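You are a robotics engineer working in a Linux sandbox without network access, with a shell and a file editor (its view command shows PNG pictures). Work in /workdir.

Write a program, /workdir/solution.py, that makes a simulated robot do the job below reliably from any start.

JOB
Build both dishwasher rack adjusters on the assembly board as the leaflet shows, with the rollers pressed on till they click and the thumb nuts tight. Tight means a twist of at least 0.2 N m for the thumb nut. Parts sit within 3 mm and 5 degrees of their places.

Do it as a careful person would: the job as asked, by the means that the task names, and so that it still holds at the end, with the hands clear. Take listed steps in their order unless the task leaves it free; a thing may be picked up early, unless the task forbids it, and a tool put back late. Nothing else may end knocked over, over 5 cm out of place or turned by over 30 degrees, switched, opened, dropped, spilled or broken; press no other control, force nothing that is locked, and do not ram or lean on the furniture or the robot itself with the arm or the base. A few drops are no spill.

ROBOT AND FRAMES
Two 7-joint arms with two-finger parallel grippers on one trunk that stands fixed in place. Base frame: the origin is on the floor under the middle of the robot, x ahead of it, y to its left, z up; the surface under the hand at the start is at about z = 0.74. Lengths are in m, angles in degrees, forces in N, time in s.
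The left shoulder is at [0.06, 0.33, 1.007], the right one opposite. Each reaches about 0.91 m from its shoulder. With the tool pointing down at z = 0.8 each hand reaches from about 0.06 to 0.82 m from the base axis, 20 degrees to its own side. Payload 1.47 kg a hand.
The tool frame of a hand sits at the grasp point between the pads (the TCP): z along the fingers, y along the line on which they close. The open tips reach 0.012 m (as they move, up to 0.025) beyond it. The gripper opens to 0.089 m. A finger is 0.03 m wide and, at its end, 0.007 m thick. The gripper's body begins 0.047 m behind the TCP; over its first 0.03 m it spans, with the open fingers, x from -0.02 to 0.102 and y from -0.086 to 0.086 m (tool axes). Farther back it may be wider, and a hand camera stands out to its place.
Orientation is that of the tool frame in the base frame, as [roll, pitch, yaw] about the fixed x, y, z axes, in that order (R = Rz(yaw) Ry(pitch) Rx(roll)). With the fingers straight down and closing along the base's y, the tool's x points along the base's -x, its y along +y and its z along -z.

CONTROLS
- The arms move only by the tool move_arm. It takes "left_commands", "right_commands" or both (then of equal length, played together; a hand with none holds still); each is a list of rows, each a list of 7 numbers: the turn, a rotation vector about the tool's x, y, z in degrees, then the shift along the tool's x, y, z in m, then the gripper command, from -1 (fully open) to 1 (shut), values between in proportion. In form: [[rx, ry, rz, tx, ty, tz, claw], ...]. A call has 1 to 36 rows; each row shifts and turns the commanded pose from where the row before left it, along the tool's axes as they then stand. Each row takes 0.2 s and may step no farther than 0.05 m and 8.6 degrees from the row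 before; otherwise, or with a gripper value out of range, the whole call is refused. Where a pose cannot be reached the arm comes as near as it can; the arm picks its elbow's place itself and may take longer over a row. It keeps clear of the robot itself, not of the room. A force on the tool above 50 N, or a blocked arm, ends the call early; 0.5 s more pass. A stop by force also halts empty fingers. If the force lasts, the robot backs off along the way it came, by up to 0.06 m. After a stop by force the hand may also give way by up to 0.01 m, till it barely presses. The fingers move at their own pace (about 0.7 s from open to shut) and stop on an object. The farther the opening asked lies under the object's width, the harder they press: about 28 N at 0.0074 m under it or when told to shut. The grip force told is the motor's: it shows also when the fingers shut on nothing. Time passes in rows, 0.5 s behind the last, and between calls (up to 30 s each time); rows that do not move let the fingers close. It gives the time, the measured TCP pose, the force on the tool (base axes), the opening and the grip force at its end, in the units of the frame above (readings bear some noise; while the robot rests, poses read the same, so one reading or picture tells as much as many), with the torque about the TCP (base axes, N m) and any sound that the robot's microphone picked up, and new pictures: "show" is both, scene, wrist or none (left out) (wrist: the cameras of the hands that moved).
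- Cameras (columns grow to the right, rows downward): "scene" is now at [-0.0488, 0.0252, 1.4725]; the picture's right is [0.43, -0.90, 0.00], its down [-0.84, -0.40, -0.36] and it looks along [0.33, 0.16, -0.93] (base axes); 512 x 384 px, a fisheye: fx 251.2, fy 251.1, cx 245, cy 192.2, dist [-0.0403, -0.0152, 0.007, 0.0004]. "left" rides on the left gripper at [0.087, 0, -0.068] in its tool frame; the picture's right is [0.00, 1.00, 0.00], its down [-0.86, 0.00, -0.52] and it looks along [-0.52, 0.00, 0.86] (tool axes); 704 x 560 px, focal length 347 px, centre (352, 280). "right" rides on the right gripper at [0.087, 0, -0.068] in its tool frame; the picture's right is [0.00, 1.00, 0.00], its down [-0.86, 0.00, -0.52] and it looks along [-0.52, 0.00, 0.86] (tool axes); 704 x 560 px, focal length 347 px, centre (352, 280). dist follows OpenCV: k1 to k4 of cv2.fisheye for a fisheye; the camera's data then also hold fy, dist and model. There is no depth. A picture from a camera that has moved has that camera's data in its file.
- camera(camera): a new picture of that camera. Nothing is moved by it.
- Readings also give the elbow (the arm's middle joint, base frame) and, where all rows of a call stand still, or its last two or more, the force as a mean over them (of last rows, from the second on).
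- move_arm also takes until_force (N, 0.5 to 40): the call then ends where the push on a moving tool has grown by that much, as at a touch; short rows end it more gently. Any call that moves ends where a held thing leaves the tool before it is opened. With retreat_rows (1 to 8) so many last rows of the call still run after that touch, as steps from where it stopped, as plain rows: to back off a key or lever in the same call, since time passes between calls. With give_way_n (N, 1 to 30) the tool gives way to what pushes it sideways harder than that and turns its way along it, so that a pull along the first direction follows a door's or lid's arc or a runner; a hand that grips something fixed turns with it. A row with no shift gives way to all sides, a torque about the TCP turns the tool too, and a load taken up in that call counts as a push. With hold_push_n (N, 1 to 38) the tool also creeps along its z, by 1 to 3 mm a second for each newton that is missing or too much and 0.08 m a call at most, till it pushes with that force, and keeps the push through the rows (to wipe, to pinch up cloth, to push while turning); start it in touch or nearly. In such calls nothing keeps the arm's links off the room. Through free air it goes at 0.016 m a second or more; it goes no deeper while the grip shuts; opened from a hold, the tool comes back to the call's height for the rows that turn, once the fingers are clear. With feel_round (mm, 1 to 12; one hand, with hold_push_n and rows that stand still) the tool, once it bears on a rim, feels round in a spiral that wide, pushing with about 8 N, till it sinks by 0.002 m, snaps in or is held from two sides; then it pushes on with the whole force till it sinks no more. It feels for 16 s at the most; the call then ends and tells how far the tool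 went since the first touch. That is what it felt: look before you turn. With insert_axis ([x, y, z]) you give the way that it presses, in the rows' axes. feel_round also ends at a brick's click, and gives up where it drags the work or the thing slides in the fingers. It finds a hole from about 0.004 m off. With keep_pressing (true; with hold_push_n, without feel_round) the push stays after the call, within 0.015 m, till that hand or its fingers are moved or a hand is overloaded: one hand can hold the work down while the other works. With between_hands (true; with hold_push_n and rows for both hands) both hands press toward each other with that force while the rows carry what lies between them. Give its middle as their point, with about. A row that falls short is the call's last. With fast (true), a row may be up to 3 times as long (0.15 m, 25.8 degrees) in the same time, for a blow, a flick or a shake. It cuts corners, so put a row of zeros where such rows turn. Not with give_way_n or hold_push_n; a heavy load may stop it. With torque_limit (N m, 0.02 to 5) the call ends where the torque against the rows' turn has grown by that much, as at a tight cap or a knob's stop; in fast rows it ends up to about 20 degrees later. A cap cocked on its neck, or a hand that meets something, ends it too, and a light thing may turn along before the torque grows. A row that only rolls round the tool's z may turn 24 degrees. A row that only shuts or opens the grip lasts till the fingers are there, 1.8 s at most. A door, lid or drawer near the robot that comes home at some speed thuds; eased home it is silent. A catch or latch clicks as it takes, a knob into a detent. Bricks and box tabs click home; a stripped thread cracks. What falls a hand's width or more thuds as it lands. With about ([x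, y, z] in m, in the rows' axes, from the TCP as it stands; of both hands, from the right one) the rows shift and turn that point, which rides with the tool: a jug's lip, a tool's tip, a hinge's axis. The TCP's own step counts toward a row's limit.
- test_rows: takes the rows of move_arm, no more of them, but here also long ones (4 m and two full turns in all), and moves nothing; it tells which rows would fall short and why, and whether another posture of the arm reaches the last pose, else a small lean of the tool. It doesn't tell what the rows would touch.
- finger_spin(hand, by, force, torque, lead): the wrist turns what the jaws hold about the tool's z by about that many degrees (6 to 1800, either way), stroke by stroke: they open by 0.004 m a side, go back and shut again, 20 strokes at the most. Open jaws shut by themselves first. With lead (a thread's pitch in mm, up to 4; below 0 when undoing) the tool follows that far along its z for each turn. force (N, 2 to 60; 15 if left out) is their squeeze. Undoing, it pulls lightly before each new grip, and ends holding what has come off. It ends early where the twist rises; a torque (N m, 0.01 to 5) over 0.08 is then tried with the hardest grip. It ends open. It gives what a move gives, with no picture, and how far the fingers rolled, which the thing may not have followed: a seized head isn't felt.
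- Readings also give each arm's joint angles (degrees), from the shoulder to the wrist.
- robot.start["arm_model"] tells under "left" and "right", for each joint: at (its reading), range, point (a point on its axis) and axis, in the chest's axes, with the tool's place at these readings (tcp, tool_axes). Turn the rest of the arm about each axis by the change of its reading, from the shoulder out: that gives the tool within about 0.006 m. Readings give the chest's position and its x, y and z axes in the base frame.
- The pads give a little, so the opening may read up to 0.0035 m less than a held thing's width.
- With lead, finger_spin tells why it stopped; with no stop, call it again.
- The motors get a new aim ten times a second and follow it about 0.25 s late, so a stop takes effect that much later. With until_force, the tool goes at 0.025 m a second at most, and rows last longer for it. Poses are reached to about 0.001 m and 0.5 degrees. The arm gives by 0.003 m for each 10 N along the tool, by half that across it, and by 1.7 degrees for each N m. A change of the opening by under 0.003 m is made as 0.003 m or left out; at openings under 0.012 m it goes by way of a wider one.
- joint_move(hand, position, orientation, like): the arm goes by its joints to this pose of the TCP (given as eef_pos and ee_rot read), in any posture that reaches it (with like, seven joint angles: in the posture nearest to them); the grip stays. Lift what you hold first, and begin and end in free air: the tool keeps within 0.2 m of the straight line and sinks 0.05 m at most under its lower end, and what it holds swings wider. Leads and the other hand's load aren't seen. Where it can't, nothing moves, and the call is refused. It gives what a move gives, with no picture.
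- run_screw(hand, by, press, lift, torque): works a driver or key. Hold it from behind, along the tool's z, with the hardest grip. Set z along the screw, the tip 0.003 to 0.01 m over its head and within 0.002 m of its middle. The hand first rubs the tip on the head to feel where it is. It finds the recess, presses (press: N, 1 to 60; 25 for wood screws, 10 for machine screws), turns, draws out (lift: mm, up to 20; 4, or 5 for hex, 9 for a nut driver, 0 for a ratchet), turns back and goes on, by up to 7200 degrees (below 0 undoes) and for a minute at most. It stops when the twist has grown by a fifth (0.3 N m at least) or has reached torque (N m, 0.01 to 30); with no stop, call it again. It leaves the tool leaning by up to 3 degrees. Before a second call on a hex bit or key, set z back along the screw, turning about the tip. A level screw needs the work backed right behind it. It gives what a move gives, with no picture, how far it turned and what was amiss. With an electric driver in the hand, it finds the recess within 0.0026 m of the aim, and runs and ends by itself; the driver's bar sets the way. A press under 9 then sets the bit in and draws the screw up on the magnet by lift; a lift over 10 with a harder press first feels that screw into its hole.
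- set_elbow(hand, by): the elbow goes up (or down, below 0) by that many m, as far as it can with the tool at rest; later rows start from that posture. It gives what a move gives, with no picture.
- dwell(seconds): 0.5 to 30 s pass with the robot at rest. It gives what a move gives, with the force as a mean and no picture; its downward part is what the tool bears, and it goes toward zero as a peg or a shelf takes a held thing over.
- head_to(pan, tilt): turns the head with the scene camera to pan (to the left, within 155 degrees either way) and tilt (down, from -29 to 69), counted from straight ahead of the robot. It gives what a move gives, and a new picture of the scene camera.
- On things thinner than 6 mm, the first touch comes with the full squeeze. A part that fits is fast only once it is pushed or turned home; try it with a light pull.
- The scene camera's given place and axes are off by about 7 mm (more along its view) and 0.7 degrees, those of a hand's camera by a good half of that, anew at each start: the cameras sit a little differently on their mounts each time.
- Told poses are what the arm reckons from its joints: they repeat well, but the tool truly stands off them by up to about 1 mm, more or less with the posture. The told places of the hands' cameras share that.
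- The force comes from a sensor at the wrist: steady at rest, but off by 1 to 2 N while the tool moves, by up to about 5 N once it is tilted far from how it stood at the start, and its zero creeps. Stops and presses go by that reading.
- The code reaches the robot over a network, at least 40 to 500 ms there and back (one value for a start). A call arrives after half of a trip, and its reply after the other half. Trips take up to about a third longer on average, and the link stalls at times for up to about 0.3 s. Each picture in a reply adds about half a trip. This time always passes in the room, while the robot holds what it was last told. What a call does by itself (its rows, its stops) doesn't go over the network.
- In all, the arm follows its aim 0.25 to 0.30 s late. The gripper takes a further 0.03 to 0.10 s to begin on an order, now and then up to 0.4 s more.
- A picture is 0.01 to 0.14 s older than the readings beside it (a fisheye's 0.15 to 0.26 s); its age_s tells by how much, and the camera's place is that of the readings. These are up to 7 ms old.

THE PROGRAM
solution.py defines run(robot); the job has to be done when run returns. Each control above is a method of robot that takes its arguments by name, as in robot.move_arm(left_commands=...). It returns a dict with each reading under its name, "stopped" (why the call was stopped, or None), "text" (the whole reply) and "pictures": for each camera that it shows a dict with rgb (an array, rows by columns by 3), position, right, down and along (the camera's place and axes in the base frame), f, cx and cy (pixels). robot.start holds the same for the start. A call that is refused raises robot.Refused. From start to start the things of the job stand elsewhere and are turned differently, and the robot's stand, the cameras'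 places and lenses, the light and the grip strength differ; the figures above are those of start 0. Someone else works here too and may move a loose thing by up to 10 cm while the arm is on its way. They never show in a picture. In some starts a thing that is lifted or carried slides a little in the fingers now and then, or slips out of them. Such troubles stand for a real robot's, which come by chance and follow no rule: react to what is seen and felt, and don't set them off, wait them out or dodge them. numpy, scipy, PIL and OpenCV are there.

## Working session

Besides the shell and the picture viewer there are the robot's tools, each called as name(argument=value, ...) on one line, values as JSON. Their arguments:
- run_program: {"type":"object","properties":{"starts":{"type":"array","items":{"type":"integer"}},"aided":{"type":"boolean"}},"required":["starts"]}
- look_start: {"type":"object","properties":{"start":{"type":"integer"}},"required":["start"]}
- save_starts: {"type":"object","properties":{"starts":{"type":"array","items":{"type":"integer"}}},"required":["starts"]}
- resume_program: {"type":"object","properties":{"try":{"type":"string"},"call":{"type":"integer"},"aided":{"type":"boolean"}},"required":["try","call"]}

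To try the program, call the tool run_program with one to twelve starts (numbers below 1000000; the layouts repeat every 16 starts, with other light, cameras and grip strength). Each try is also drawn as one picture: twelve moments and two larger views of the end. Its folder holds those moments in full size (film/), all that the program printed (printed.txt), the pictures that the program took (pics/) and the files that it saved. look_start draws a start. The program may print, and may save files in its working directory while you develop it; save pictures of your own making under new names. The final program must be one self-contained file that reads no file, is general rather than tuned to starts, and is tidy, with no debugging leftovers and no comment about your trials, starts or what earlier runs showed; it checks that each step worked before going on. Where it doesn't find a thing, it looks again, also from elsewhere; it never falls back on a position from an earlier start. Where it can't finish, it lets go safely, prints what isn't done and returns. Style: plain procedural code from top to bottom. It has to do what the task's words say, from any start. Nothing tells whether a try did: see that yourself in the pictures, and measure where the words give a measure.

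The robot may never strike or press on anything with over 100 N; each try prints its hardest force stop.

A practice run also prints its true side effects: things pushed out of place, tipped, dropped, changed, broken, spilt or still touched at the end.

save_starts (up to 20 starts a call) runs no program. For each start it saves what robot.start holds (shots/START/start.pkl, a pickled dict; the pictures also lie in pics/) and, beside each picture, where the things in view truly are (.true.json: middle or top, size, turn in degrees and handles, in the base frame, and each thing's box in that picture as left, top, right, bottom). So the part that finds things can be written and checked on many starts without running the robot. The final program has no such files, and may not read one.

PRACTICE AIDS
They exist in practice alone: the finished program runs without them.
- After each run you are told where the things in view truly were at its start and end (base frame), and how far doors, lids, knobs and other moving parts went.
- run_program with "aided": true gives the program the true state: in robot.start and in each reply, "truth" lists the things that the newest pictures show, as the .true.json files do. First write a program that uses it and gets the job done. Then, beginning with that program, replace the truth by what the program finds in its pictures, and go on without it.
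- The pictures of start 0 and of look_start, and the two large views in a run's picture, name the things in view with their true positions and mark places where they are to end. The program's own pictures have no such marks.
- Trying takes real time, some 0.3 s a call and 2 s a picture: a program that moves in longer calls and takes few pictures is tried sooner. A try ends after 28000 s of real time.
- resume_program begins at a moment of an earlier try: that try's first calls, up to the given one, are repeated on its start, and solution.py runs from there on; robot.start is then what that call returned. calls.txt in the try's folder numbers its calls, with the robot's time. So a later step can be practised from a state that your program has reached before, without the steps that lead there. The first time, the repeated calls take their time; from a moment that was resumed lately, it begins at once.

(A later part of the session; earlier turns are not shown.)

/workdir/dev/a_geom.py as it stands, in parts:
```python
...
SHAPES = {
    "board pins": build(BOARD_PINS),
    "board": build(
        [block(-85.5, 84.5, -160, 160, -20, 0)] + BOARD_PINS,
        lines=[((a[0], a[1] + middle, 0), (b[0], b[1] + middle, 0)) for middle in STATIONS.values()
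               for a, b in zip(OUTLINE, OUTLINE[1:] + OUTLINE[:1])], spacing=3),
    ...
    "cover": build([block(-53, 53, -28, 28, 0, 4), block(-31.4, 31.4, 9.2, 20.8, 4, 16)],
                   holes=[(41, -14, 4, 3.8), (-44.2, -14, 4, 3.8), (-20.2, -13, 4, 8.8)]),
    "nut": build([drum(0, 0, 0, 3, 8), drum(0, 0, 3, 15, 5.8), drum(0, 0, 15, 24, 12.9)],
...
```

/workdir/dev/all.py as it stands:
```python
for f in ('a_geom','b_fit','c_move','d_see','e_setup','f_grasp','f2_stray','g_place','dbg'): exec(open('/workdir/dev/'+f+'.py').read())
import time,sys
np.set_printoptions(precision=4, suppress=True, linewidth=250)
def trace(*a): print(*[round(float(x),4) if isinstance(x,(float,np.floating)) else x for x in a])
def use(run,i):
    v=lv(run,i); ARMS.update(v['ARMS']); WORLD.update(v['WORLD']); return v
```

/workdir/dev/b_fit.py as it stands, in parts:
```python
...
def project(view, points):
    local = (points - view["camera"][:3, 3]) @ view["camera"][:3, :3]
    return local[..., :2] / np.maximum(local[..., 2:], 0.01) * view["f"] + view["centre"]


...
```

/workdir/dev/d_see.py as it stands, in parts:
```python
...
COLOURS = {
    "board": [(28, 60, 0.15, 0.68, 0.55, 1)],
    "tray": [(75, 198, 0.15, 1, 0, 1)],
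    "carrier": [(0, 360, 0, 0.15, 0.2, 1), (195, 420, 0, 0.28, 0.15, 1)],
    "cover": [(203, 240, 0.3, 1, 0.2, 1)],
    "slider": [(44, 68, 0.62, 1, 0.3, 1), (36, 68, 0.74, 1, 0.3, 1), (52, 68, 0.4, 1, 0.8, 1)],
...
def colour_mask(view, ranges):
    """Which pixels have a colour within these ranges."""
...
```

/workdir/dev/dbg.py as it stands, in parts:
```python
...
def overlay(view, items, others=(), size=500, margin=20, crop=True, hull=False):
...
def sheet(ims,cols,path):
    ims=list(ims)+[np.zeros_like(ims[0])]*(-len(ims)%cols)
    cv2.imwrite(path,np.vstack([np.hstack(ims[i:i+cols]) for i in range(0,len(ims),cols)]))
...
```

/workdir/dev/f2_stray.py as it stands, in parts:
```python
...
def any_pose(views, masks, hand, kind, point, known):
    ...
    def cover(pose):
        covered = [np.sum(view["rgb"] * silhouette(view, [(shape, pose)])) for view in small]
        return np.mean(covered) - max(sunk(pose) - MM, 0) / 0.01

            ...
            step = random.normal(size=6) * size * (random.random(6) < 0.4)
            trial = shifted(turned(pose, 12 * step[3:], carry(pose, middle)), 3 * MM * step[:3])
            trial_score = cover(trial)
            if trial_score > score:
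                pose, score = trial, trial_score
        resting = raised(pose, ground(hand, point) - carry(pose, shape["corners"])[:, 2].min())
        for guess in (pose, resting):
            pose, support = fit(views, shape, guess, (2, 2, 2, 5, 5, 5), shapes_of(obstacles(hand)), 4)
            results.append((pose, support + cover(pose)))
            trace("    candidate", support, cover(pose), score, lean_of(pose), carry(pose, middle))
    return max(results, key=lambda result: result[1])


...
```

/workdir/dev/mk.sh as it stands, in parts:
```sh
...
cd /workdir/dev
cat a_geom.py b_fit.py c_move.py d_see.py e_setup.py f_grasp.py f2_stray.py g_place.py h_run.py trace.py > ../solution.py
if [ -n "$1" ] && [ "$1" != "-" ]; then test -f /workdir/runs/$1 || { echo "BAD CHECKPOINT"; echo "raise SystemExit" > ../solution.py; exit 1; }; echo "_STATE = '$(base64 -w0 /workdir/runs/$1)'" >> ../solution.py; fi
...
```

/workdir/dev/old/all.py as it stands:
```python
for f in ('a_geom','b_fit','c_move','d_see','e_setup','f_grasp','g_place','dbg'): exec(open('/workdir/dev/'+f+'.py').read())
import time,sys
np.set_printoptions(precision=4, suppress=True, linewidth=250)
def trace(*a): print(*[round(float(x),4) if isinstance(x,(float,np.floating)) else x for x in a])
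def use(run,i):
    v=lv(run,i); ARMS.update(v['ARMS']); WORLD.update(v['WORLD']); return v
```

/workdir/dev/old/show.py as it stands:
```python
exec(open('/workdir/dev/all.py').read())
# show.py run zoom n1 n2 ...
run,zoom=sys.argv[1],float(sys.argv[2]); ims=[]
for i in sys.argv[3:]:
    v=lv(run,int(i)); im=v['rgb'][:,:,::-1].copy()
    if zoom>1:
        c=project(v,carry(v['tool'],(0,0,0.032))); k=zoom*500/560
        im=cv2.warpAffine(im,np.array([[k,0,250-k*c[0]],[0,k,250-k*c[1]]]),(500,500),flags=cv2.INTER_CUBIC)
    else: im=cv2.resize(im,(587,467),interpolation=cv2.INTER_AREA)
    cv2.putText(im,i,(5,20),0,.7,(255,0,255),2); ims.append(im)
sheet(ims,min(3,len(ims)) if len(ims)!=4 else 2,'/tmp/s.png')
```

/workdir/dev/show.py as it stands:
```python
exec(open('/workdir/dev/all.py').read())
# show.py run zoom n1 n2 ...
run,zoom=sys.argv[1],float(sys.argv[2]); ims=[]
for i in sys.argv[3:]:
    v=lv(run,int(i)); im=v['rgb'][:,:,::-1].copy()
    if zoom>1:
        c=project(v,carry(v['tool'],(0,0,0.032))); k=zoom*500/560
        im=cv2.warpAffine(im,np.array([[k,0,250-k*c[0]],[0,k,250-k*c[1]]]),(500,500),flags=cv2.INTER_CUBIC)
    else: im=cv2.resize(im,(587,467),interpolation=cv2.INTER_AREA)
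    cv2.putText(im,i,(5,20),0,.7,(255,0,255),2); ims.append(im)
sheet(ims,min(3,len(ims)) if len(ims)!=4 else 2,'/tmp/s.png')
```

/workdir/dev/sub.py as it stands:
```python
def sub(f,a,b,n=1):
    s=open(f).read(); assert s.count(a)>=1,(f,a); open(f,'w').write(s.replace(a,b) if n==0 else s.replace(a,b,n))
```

```bash
cd /workdir/dev; python show.py 025_start43 1 166 178 179 180 181 182
```

```text
(no output)
```

View /tmp/s.png

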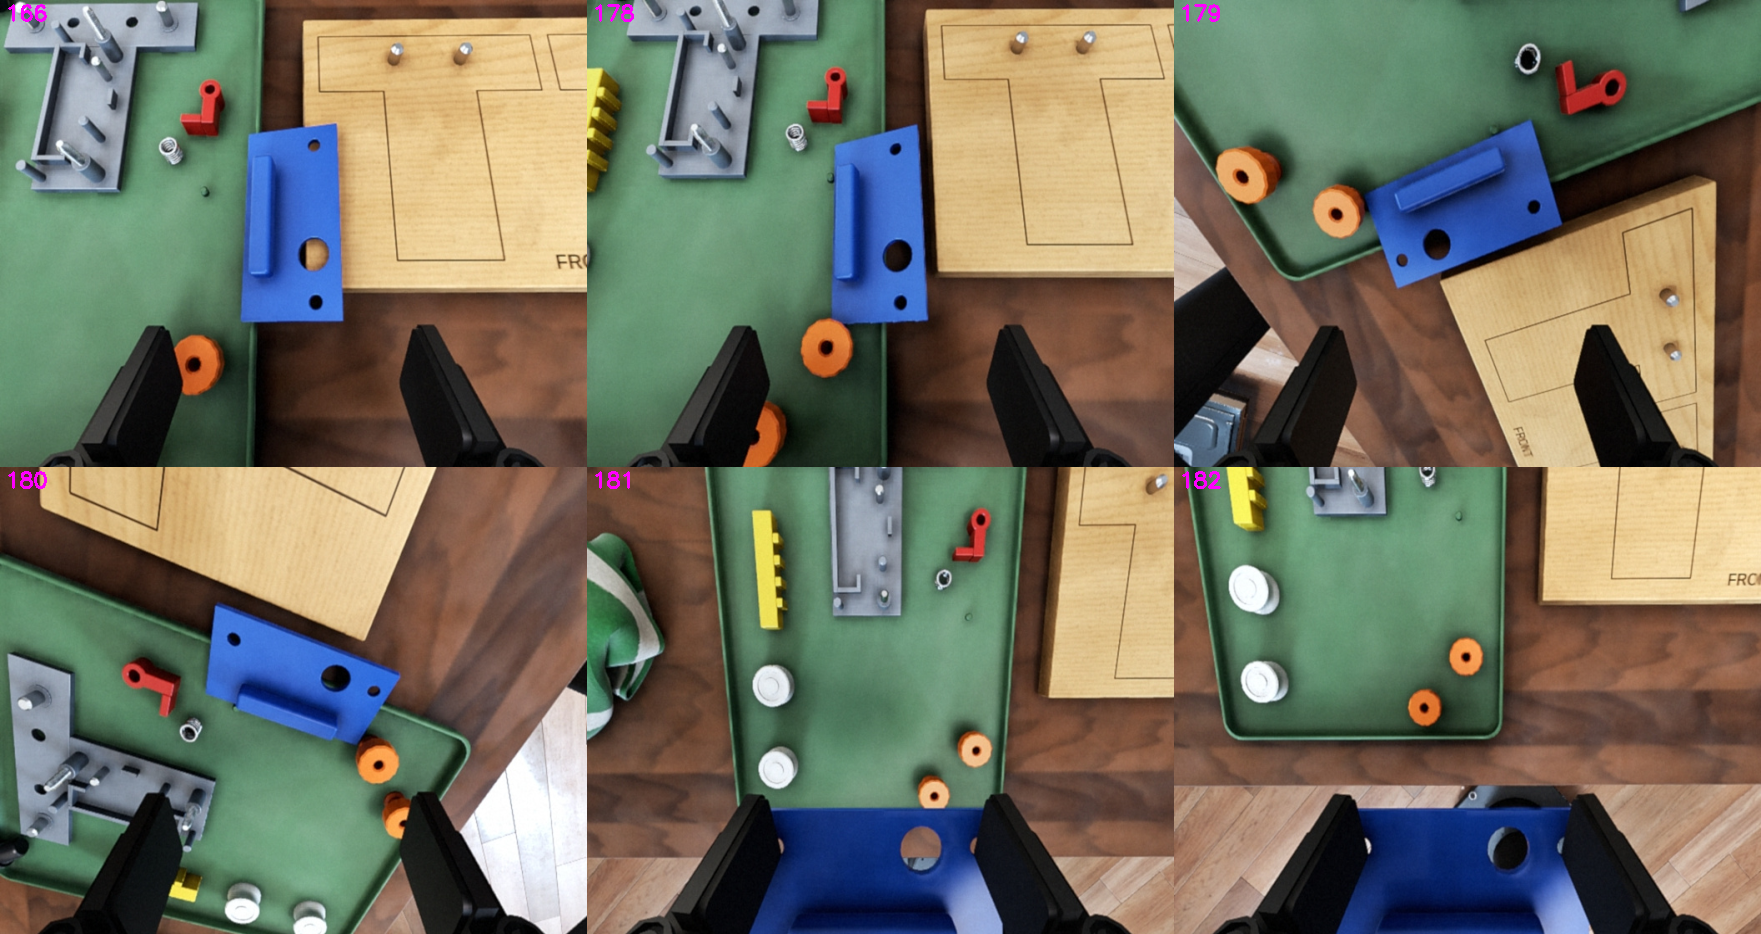

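```bash
cd /workdir/dev; cat > /tmp/t.py <<'E'
exec(open('/workdir/dev/all.py').read())
vs,pose=ex('025_start43',168,'cover','left')
sheet([overlay(v,[(SHAPES['cover'],pose)]) for v in vs],3,'/tmp/s.png')
E
time python /tmp/t.py
```

```text
examining [0.646  0.1106 0.7613]
    candidate 0.525 0.9055 0.9242 10.6444 [0.6425 0.1063 0.764 ]
    candidate 0.2764 0.9016 0.9242 15.349 [0.6424 0.1061 0.7614]
    candidate 0.8261 0.9092 0.9174 169.341 [0.6424 0.1056 0.7597]
    candidate 0.8249 0.9103 0.9174 169.3597 [0.6424 0.1056 0.7597]
    candidate 0.8249 0.9092 0.9272 169.3519 [0.6425 0.1135 0.7582]
    candidate 0.8249 0.9092 0.9272 169.358 [0.6425 0.1135 0.7582]
    candidate 0.8093 0.9021 0.9254 10.5694 [0.6426 0.1142 0.7624]
    candidate 0.8176 0.9054 0.9254 10.5755 [0.6426 0.1142 0.7624]
    candidate 0.8086 0.9021 0.9277 10.5753 [0.6426 0.1142 0.7624]
    candidate 0.8153 0.9028 0.9277 10.5933 [0.6426 0.1142 0.7624]
    candidate 0.8249 0.9092 0.9265 169.3779 [0.6424 0.1056 0.7597]
    candidate 0.8249 0.9096 0.9265 169.3779 [0.6424 0.1056 0.7597]
    candidate 0.8249 0.9092 0.9217 169.3705 [0.6425 0.1135 0.7582]
    candidate 0.8261 0.9096 0.9217 169.3645 [0.6425 0.1135 0.7582]
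    candidate 0.5257 0.9055 0.9219 10.6158 [0.6425 0.1063 0.764 ]
    candidate 0.2347 0.7768 0.9219 14.7184 [0.6426 0.1056 0.7544]
    candidate 0.8249 0.9103 0.925 169.3313 [0.6425 0.1135 0.7582]
    candidate 0.8261 0.9096 0.925 169.3459 [0.6425 0.1135 0.7582]
    candidate 0.8249 0.9096 0.9245 169.3316 [0.6424 0.1056 0.7597]
    candidate 0.8237 0.9096 0.9245 169.3372 [0.6424 0.1056 0.7597]
examined cover 3 1.7357 [0.6445 0.1103 0.7483] [0.6424 0.1103 0.763 ] 169.3645 -175.8087
real	0m3.164s
user	0m3.301s
sys	0m0.052s
```

View /tmp/s.png

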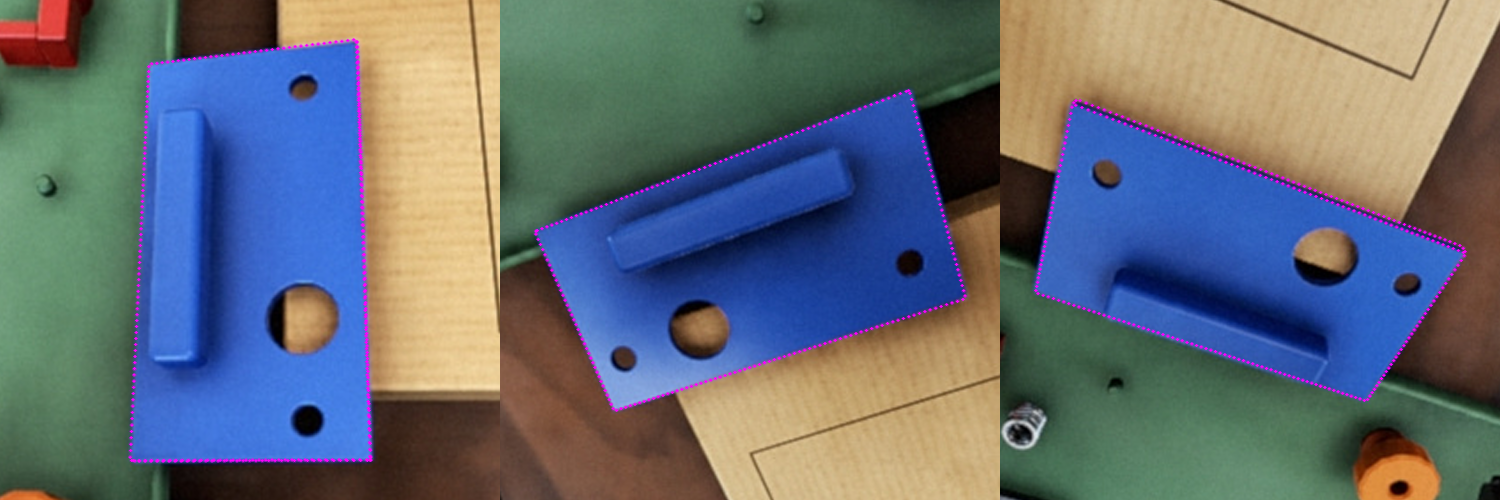

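```bash
cd /workdir/dev; python - <<'E'
from sub import sub
sub('a_geom.py','holes=[(41, -14, 4, 3.8), (-44.2, -14, 4, 3.8), (-20.2, -13, 4, 8.8)]),','''holes=[hole for z in (0, 4)
                          for hole in ((41, -14, z, 3.8), (-44.2, -14, z, 3.8), (-20.2, -13, z, 8.8))]),''')
sub('f2_stray.py','results.append((pose, support + cover(pose)))','results.append((pose, support + cover(pose) + 0.02 * pose[2, 2]))')
E
python /tmp/t.py | tail -1; cd ../runs;  awk '/=== drop left nut/{f=1} /=== drop right slider/{f=0} f' 025_start39/trace.txt | grep -v "candidate\|steer\|examining" | cut -c1-170 | head -70
```

```text
examined cover 3 1.7426 [0.6445 0.1103 0.7483] [0.6426 0.1095 0.759 ] 10.5755 -0.4796
277s c157 p38 === drop left nut
277s c157 p38 plan nut 0.02445 False 14.5 0 0 0 0.0358 0.0318
277s c157 p38 plan nut 0.02445 False 14.5 0 0 0 0.0358 0.0318
286s c160 p39 seen nut [0.04 0.07 0.00] -5.436e-10
291s c163 p39 lower False [0.03 -0.03 0.13] [-0.30 -0.30 0.50] []
292s c164 p39 shut 0.0259 27.8 [-0.34 -0.28 0.47] [-47.8, 40.0, 55.1, 114.6, -44.6, 49.2, 32.8]
292s c165 p40 gripped 0.8396 [-0.09 1.01 -0.01] [-0.00 -0.00 -0.00]
296s c168 p40 hauled nut 0.0259 [-0.29 -0.26 0.32]
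300s c170 p40 ## dropped nut 45 [0.6707 0.2345 0.8325]
317s c181 p44 examined nut 3 1.517 [0.7184 0.2594 0.7456] [0.7183 0.2601 0.7640] 179.8 -131.2
317s c181 p44 pinch nut 7.639 30 90 0.03971 [0.7182 0.2562 0.7749]
335s c186 p44 lower False [-0.19 -0.18 -0.40] [-0.50 -0.20 1.00] []
336s c187 p44 shut 0.0252 28.2 [-0.52 -0.17 1.02] [2.5, 62.1, 25.5, 59.6, -52.5, 79.1, 126.0]
336s c187 p44 release nut 0.16 210 30.27 -3.537e-15 [-70.00 -60.00 8.27]
344s c190 p44 hauled nut 0.0252 [-0.35 -0.99 -0.24]
348s c192 p44 lower True [0.01 0.16 7.89] [-0.20 -0.80 0.50] []
374s c208 p48 examined nut 3 1.753 [0.5999 0.3380 0.7496] [0.5998 0.3379 0.7685] 179.6 -3.523
374s c208 p48 pinch nut 0.07129 0 0 0.03952 [0.6005 0.3380 0.7703]
390s c213 p48 lower False [0.17 -0.32 0.19] [-0.50 -0.30 0.50] []
391s c214 p48 shut 0.0252 28 [-0.58 -0.27 0.66] [-48.7, 46.0, 54.3, 108.6, -48.0, 51.6, 29.9]
391s c214 p48 release nut 4.664 180.2 70 -6.594e-15 [-10.00 -50.00 15.74]
396s c217 p48 hauled nut 0.0252 [-0.61 -0.27 0.42]
402s c219 p48 lower True [5.11 0.92 27.91] [-0.40 -1.70 0.20] []
430s c236 p52 examined nut 3 1.734 [0.6670 0.3469 0.7496] [0.6670 0.3469 0.7685] 179.7 -139.7
430s c236 p52 pinch nut 1.739 0 75 0.02975 [0.6671 0.3476 0.7703]
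448s c241 p52 lower True [0.40 -0.50 1.90] [-0.40 -0.10 1.30] []
450s c243 p52 shut 0.0259 28.1 [-0.46 -0.11 1.47] [-30.3, 47.0, 36.2, 91.5, -32.8, 52.4, 92.6]
450s c243 p52 release nut 4.665 179.8 70 -6.594e-15 [-10.00 -50.00 16.01]
457s c246 p52 hauled nut 0.0259 [-0.53 -0.11 0.55]
463s c248 p52 lower True [3.56 1.62 28.42] [0.00 -0.30 3.30] []
490s c265 p56 examined nut 3 1.745 [0.6660 0.3489 0.7506] [0.6660 0.3489 0.7688] 180 -159.8
490s c265 p56 pinch nut 0.8053 0 60 0.02974 [0.6664 0.3495 0.7706]
508s c270 p56 lower True [0.44 0.14 1.49] [-0.70 -0.20 1.40] []
510s c272 p56 shut 0.0255 27.9 [-0.54 -0.22 1.35] [-29.2, 45.9, 34.3, 92.2, -31.3, 51.6, 76.8]
510s c272 p56 release nut 4.652 180.1 70 -6.594e-15 [-10.00 -50.00 15.85]
517s c275 p56 hauled nut 0.0255 [-0.5800 0.1700 0.7800]
523s c277 p56 lower True [4.32 0.69 27.81] [-0.10 -1.10 2.20] []
550s c294 p60 examined nut 3 1.744 [0.6664 0.3485 0.7496] [0.6664 0.3485 0.7685] 179.7 21.07
550s c294 p60 pinch nut 0.9372 0 75 0.02954 [0.6665 0.3493 0.7703]
568s c300 p60 lower True [-0.22 0.44 1.72] [-0.60 0.00 1.10] []
570s c302 p60 shut 0.0255 27.9 [-0.44 0.07 1.15] [-30.1, 46.4, 35.3, 92.2, -32.0, 51.7, 92.5]
570s c302 p60 release nut 4.662 179.5 70 -6.594e-15 [-10.00 -50.00 15.39]
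577s c305 p60 hauled nut 0.0255 [-0.56 -0.04 0.53]
582s c307 p60 lower True [2.73 1.73 24.01] [-0.30 -1.30 0.00] []
609s c324 p64 examined nut 3 1.736 [0.6646 0.3458 0.7496] [0.6645 0.3458 0.7685] 179.7 71.07
609s c324 p64 pinch nut 0.7735 0 75 0.02981 [0.6646 0.3464 0.7703]
626s c329 p64 lower True [0.61 0.26 9.58] [-0.7000 0.0000 0.9000] []
651s c344 p68 examined nut 3 1.739 [0.6645 0.3455 0.7506] [0.6644 0.3454 0.7688] 179.5 1.826
651s c344 p68 pinch nut 0.8209 0 30 0.03986 [0.6649 0.3459 0.7705]
668s c349 p68 lower True [0.97 -0.47 8.59] [-0.90 0.10 1.10] []
689s c363 p72 examined nut 3 1.751 [0.6645 0.3458 0.7506] [0.6645 0.3457 0.7684] 179.7 -72.34
689s c363 p72 pinch nut 0.9877 0 -15 0.02938 [0.6653 0.3456 0.7702]
704s c368 p72 lower True [0.34 0.60 10.83] [-0.50 -0.30 0.70] []
728s c383 p76 examined nut 3 1.716 [0.6646 0.3456 0.7506] [0.6645 0.3455 0.7689] 179.5 18.77
728s c383 p76 pinch nut 1.147 0 -90 0.02974 [0.6645 0.3451 0.7706]
743s c388 p76 lower True [0.52 0.50 9.37] [-0.70 -0.10 1.70] []
766s c402 p80 examined nut 3 1.729 [0.6646 0.3456 0.7506] [0.6646 0.3457 0.7689] 179.8 -115.9
766s c402 p80 pinch nut 2.586 0 -45 0.02946 [0.6651 0.3452 0.7707]
781s c407 p80 lower True [0.32 -0.29 3.22] [-0.70 -0.40 1.20] []
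783s c409 p80 shut 0.0259 27.5 [-0.69 -0.26 1.30] [-43.6, 58.1, 57.4, 90.4, -53.5, 62.3, -16.7]
783s c409 p80 release nut 5.082 180.5 70 -6.594e-15 [-10.00 -50.00 14.79]
789s c412 p80 hauled nut 0.0259 [-0.52 -0.36 0.67]
795s c414 p80 lower True [2.22 -0.82 20.45] [-0.50 -1.80 -0.40] []
822s c431 p84 examined nut 3 1.723 [0.6801 0.3493 0.7506] [0.6802 0.3492 0.7684] 179.5 -138
822s c431 p84 pinch nut 4.614 0 -45 0.03944 [0.6807 0.3489 0.7741]
836s c436 p84 lower True [0.24 -0.38 16.97] [-0.70 -0.50 1.10] []
862s c451 p88 examined nut 3 1.741 [0.6800 0.3495 0.7506] [0.6799 0.3495 0.7684] 179.5 85.82
862s c451 p88 pinch nut 6.363 30 -60 0.0297 [0.6780 0.3531 0.7746]
876s c456 p88 lower True [0.15 0.29 3.45] [-0.70 -0.70 0.20] []
878s c458 p88 shut 0.0252 28.4 [-0.38 -0.92 0.07] [-64.2, 71.6, 68.4, 99.8, -51.4, 42.3, -45.0]
```

```bash
cd /workdir/runs;  awk '/=== drop right pawl/{f=1} /=== drop right spring/{f=0} f' 025_start34/trace.txt | grep -v "candidate\|steer\|examining" | cut -c1-150 | head -48; echo;  awk '/=== drop left spring/{f=1} /=== drop left carrier/{f=0} f' 025_start38/trace.txt | grep -v "candidate\|steer" | cut -c1-170 | head -60
```

```text
103s c53 p18 === drop right pawl
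103s c53 p18 plan pawl 5.249e-05 False 6.5 10 -0.7244 0.01463 0.024 0.02
106s c55 p19 seen pawl [-0.03 0.52 0.00] 0.1046
112s c59 p19 lower False [0.01 0.24 -0.00] [-0.40 -0.20 0.40] []
113s c60 p19 shut 0.0141 28.3 [-0.48 -0.15 0.46] [-38.5, 55.9, 45.8, 84.8, -48.3, 49.2, 21.3]
113s c61 p20 gripped 0.5692 [-0.20 1.36 -0.00] [-0.00 -0.00 0.54]
118s c64 p20 hauled pawl 0.0141 [-0.36 -0.14 0.27]
122s c66 p20 ## dropped pawl 45 [0.7393 -0.2680 0.8334]
141s c77 p24 examined pawl 3 1.704 [0.7444 -0.3259 0.7573] [0.7547 -0.3282 0.7494] 1.043 -0.4455
141s c77 p24 ## make room carrier
141s c77 p24 pinch carrier 21.38 8.538e-07 89 0.025 [0.7606 -0.3079 0.7802]
159s c82 p24 lower True [0.94 -0.05 7.68] [-0.60 -0.20 0.60] []
163s c85 p24 pinch pawl 14.21 0 -0.4447 0.03232 [0.7468 -0.3230 0.7749]
174s c90 p24 lower False [-0.36 -0.14 -0.62] [-0.30 -0.30 -0.20] []
175s c91 p24 shut 0.0226 28.2 [-0.33 -0.25 0.14] [-20.1, 63.9, 39.0, 60.6, -37.9, 67.0, 16.9]
175s c91 p24 release pawl 0.4193 -1.038 0 0 [-80.00 -50.00 7.27]
182s c94 p24 hauled pawl 0.0226 [-0.23 -0.30 -0.63]
185s c96 p24 lower True [5.03 1.14 32.60] [-0.50 -0.40 1.60] []
213s c111 p28 examined pawl 3 1.765 [0.5910 -0.3443 0.7763] [0.6006 -0.3454 0.7680] 5.233 7.756
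213s c111 p28 pinch pawl 0.02754 0 7.717 0.03851 [0.5928 -0.3411 0.7933]
229s c116 p28 lower True [0.63 0.32 3.91] [-0.40 -0.30 1.40] []
230s c118 p28 shut 0.0218 28.3 [0.08 -0.47 1.08] [-53.1, 43.8, 59.2, 110.0, -46.6, 54.9, 21.4]
230s c118 p28 release pawl 0.426 4.857 4.857 -5.941e-16 [-80.00 -50.00 7.27]
236s c121 p28 hauled pawl 0.0218 [-0.3500 -0.5400 -0.7800]
240s c123 p28 lower True [5.91 0.41 31.80] [0.00 -0.50 1.90] []
263s c137 p32 examined pawl 3 1.758 [0.5921 -0.3491 0.7763] [0.6016 -0.3505 0.7680] 4.982 6.25
263s c137 p32 pinch pawl 0.02577 0 6.206 0.03855 [0.5939 -0.3460 0.7933]
279s c142 p32 lower True [0.13 -0.26 3.91] [-0.4000 -0.9000 0.8000] []
281s c144 p32 shut 0.0218 27.9 [0.10 -0.35 1.60] [-54.8, 45.7, 61.4, 109.7, -49.4, 56.2, 23.7]
281s c144 p32 release pawl 0.4296 4.878 4.878 -5.967e-16 [-80.00 -50.00 7.19]
287s c147 p32 hauled pawl 0.0218 [-0.2800 -0.5900 -0.7700]
291s c149 p32 lower True [5.71 1.03 31.91] [-0.40 -0.90 1.70] []
316s c164 p36 examined pawl 3 1.742 [0.5930 -0.3478 0.7763] [0.6027 -0.3491 0.7679] 4.659 7.007
316s c164 p36 pinch pawl 0.02721 0 6.968 0.03853 [0.5949 -0.3447 0.7932]
332s c169 p36 lower True [0.31 0.02 4.09] [-0.30 -1.10 0.30] []
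356s c184 p40 examined pawl 3 1.73 [0.5933 -0.3478 0.7763] [0.6030 -0.3490 0.7683] 4.306 6.843
356s c184 p40 pinch pawl 1.527 30 6.816 0.03848 [0.5912 -0.3451 0.7981]
372s c189 p40 lower False [0.55 -0.50 -0.02] [-0.80 -1.30 -0.50] []
374s c190 p40 shut 0.0218 28.1 [-0.58 -1.10 -0.32] [-50.5, 28.8, 39.0, 128.7, -84.3, 4.8, 56.9]
374s c190 p40 release pawl 0.262 34.24 34.24 15 [-80.00 -50.00 7.56]
380s c193 p40 hauled pawl 0.0218 [-0.61 -1.12 -1.20]
383s c195 p40 lower True [3.40 -1.39 30.82] [-1.20 -1.30 3.20] []
411s c211 p44 examined pawl 3 1.575 [0.5985 -0.3589 0.7563] [0.6038 -0.3480 0.7516] 90.42 37.45
411s c211 p44 pinch pawl 0.3772 0 -60.39 0.04529 [0.6028 -0.3640 0.7700]
426s c216 p44 lower True [0.16 0.45 13.31] [0.20 -1.30 -0.20] []
451s c231 p48 examined pawl 3 1.618 [0.5982 -0.3591 0.7563] [0.6037 -0.3481 0.7515] 90.4 36.71
451s c231 p48 pinch pawl 4.111 20 29.02 0.01815 [0.5988 -0.3588 0.7742]
467s c236 p48 lower True [-0.12 0.23 19.49] [-0.30 -1.10 0.00] []

289s c152 p40 === drop left spring
289s c152 p40 plan spring 2.969e-34 False 4 10 -1.218e-15 -1.218e-15 0.0216 0.0236
292s c154 p41 seen spring [0.13 -0.03 0.00] 1.418e-10
297s c157 p41 lower False [0.16 0.25 0.17] [0.10 -0.10 0.20] []
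298s c158 p41 shut 0.0122 27.4 [0.03 -0.16 0.33] [-30.8, 48.2, 46.4, 99.7, -51.6, 43.7, 40.2]
298s c159 p42 gripped 0.785 [-0.44 -1.15 0.00] [0.00 -0.00 -0.00]
304s c162 p42 hauled spring 0.0122 [0.01 -0.19 -0.02]
307s c164 p42 ## dropped spring 25 [0.6652 0.0528 0.8203]
310s c167 p43 examining [0.6718 0.1125 0.7609]
325s c175 p46 examined spring 3 0.8485 [0.6711 0.1112 0.7689] [0.6712 0.1116 0.7592] 5.586 -40.51
325s c175 p46 examining [0.4698 0.0724 0.7609]
355s c190 p51 examining [0.6422 0.2494 0.7609]
370s c198 p54 examining [0.4626 0.0071 0.7609]
392s c210 p58 examining [0.6114 0.0284 0.7609]
411s c219 p61 examining [0.7271 0.3525 0.7609]
433s c231 p65 examining [0.6091 0.1037 0.7609]
448s c239 p68 examining [0.6100 0.1256 0.7609]
469s c251 p72 examining [0.6606 0.1674 0.7609]
485s c259 p75 examining [0.6841 0.1701 0.7609]
501s c268 p78 examining [0.5182 0.3034 0.7609]
523s c280 p82 examining [0.5533 0.2358 0.7609]
538s c288 p85 examining [0.6566 0.2722 0.7609]
555s c297 p88 examining [0.6415 0.3045 0.7609]
577s c309 p92 tray left [0.6695 0.3284 0.7449] 0.5722 0.5309 0.48
606s c323 p99 survey left 6 [('carrier', 0.7408, 0.3288, 1), ('cover', 0.5866, 0.3382, 1), ('slider', 0.7001, 0.406, 1), ('pawl', 0.7338, 0.2428, 0), ('roller', 0.6193, 0
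606s c323 p99 ## result spring MISSING
606s c323 p99 === drop left button
606s c323 p99 plan button 2.969e-34 False 5 10 -1.218e-15 -1.218e-15 0.0252 0.0212
611s c325 p100 seen button [-0.36 -0.69 0.00] 4.389e-11
616s c328 p100 lower False [0.09 -0.40 0.17] [0.30 -0.10 0.00] []
617s c329 p100 shut 0.0148 27.8 [0.27 -0.12 0.24] [-53.8, 98.0, 96.0, 109.1, -104.0, 92.7, 53.7]
617s c330 p101 gripped 0.3765 [0.10 -1.61 -0.00] [0.00 -0.00 -0.00]
622s c333 p101 hauled button 0.0148 [-0.08 -0.02 0.11]
625s c335 p101 ## dropped button 0 [0.6524 0.0921 0.8083]
629s c338 p102 examining [0.6411 0.1505 0.7609]
643s c346 p105 examined button 2 -0.169 [0.6406 0.1505 0.7719] [0.6443 0.1426 0.7701] 102.4 97.84
643s c346 p105 examining [0.6413 0.1996 0.7609]
670s c360 p110 examining [0.5527 0.1959 0.7609]
693s c373 p115 examining [0.4489 0.1757 0.7609]
716s c386 p120 examining [0.4535 0.2697 0.7609]
731s c394 p123 examining [0.4425 0.3335 0.7609]
736s c396 p123 ## not arrived 0.07957 [-168.5, 35.7, 163.2, 181.3, 3.2, 0.6, -30.4]
743s c399 p123 ## not arrived 0.06782 [-13.8, -35.4, 36.2, 172.0, 118.1, 4.5, -92.4]
763s c410 p127 tray left [0.6693 0.3285 0.7449] 0.5671 0.5418 0.4661
790s c424 p134 survey left 6 [('carrier', 0.7406, 0.3286, 1), ('cover', 0.5866, 0.3378, 1), ('slider', 0.7001, 0.4054, 1), ('pawl', 0.7337, 0.2426, 0), ('roller', 0.6189,
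790s c424 p134 ## result button MISSING
```

```bash
cd /workdir/dev; python show.py 025_start34 1 21 25 26; cp /tmp/s.png /tmp/a.png;  python show.py 025_start39 1 45 49 50; cp /tmp/s.png /tmp/b.png; python show.py 025_start38 1 43 44 102; python -c "
import cv2,numpy as np
cv2.imwrite('/tmp/s.png',np.vstack([cv2.imread('/tmp/%s.png'%n) for n in 'abs']))"
```

```text
(no output)
```

View /tmp/s.png

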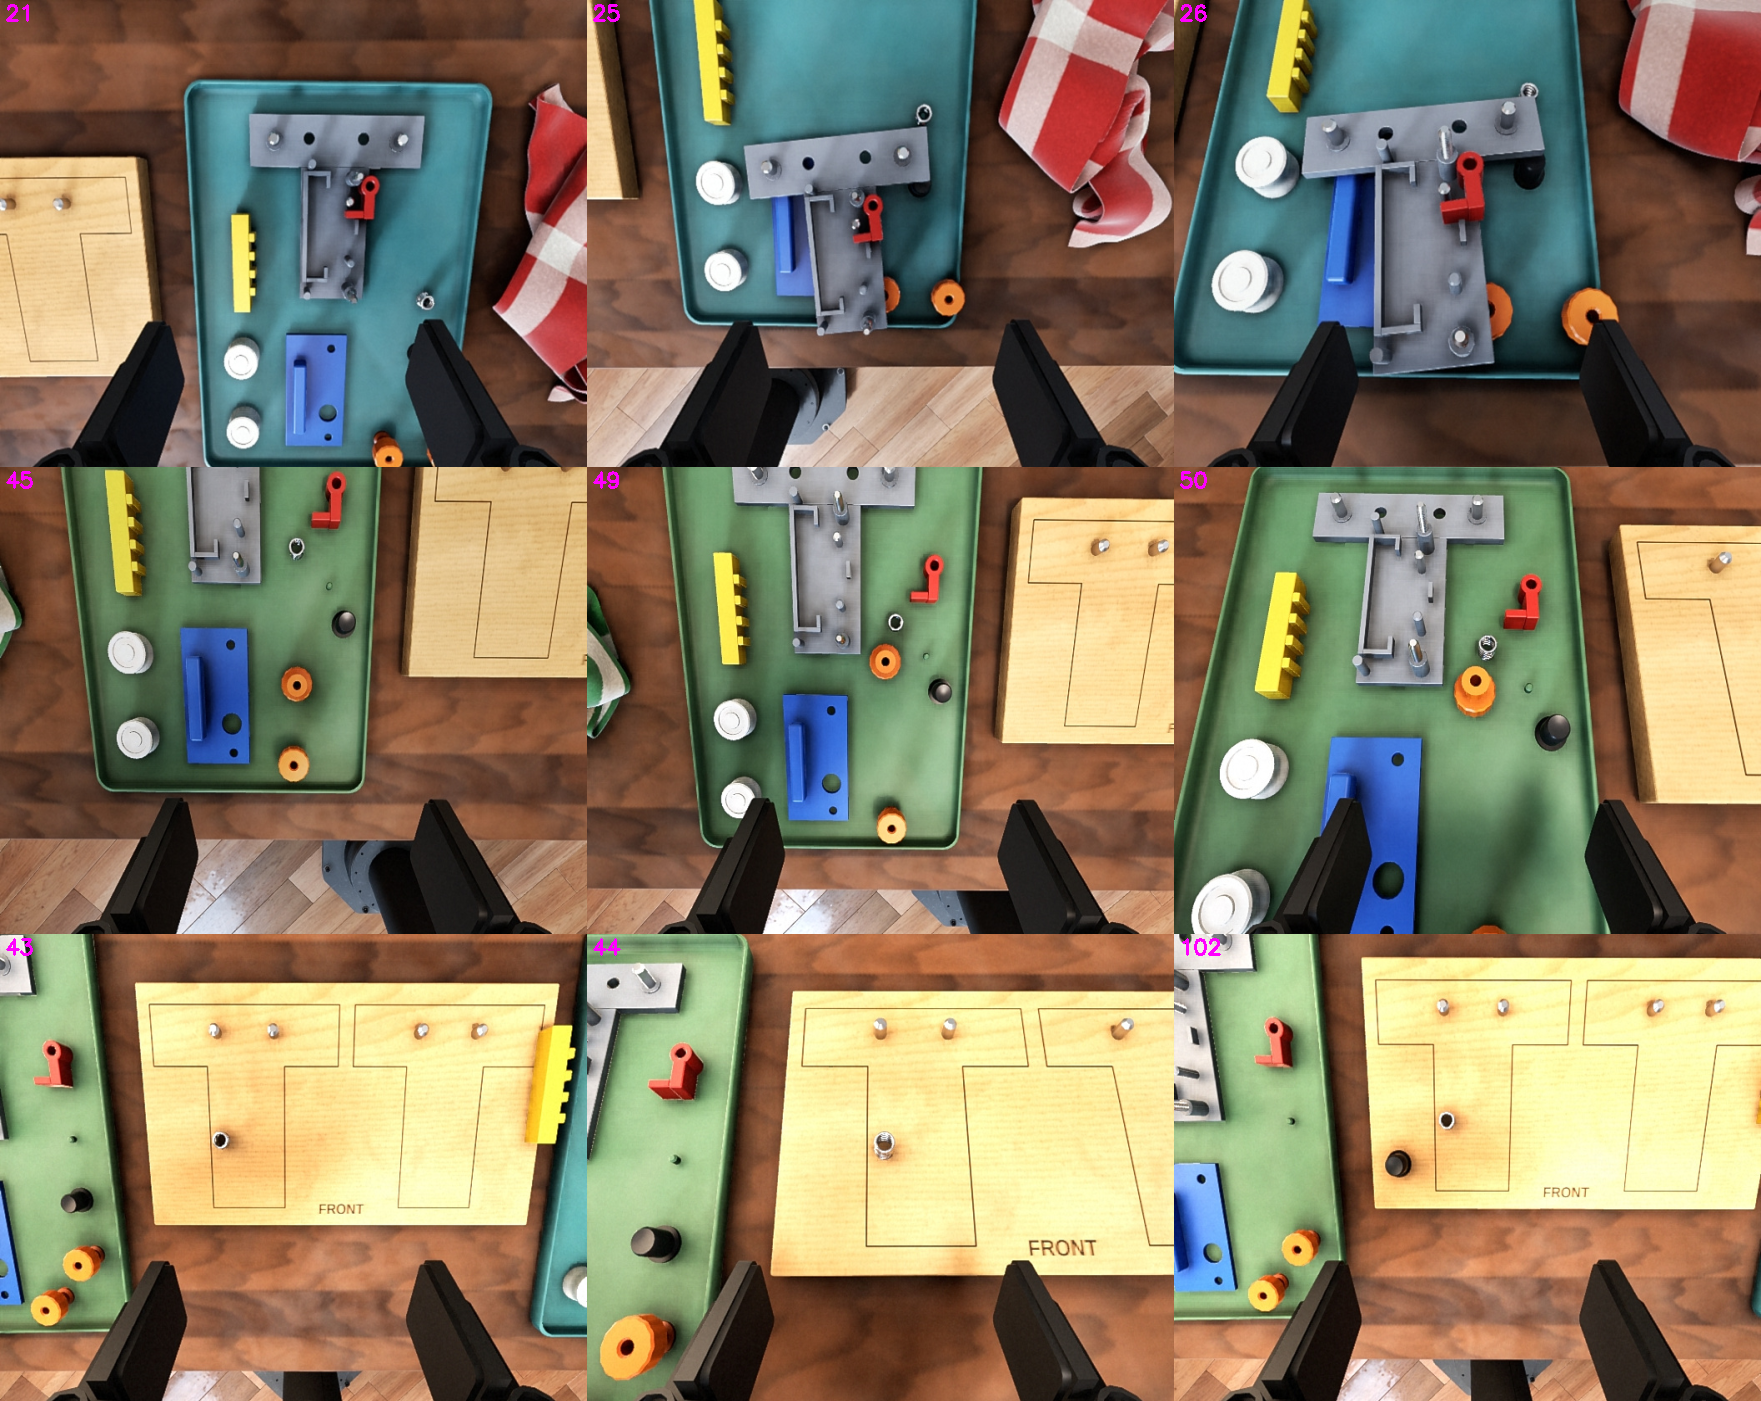

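```bash
cd /workdir/dev; cat > /tmp/t.py <<'E'
exec(open('/workdir/dev/all.py').read())
ims=[]
for run,i,kind,p in (('025_start38',46,'spring',(0.6712,0.1116,0.765)),('025_start38',105,'button',(0.641,0.1505,0.768))):
    for j in (i-2,i-1,i):
        v=use(run,j); c=project(v,np.array(p)); x,y=np.round(c).astype(int)
        im=v['rgb'][y-40:y+40,x-40:x+40,::-1]
        row=[im]
        for r in COLOURS[kind]:
            row.append(np.dstack([colour_mask(v,[r])[y-40:y+40,x-40:x+40]*255]*3))
        h=v['hsv'][y-40:y+40,x-40:x+40]
        row+= [np.dstack([(h[...,k]*255).astype(np.uint8)]*3) for k in (1,2)]
        ims.append(cv2.resize(np.hstack(row),None,fx=2,fy=2,interpolation=cv2.INTER_NEAREST))
        print(kind,np.percentile(v['hsv'][y-8:y+8,x-8:x+8].reshape(-1,3),[10,50,90],axis=0).T.round(2).tolist())
sheet(ims,2,'/tmp/s.png')
E
python /tmp/t.py
```

```text
spring [[23.03, 26.75, 39.65], [0.06, 0.23, 0.62], [0.4, 0.49, 0.91]]
spring [[7.75, 26.28, 49.93], [0.03, 0.26, 0.81], [0.04, 0.3, 0.95]]
spring [[24.63, 27.45, 31.98], [0.09, 0.5, 0.65], [0.21, 0.44, 0.83]]
button [[16.57, 28.19, 42.7], [0.07, 0.11, 0.16], [0.18, 0.24, 0.3]]
button [[18.61, 31.73, 43.34], [0.08, 0.13, 0.27], [0.15, 0.16, 0.23]]
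button [[19.29, 25.53, 29.69], [0.09, 0.12, 0.24], [0.26, 0.32, 0.4]]
```

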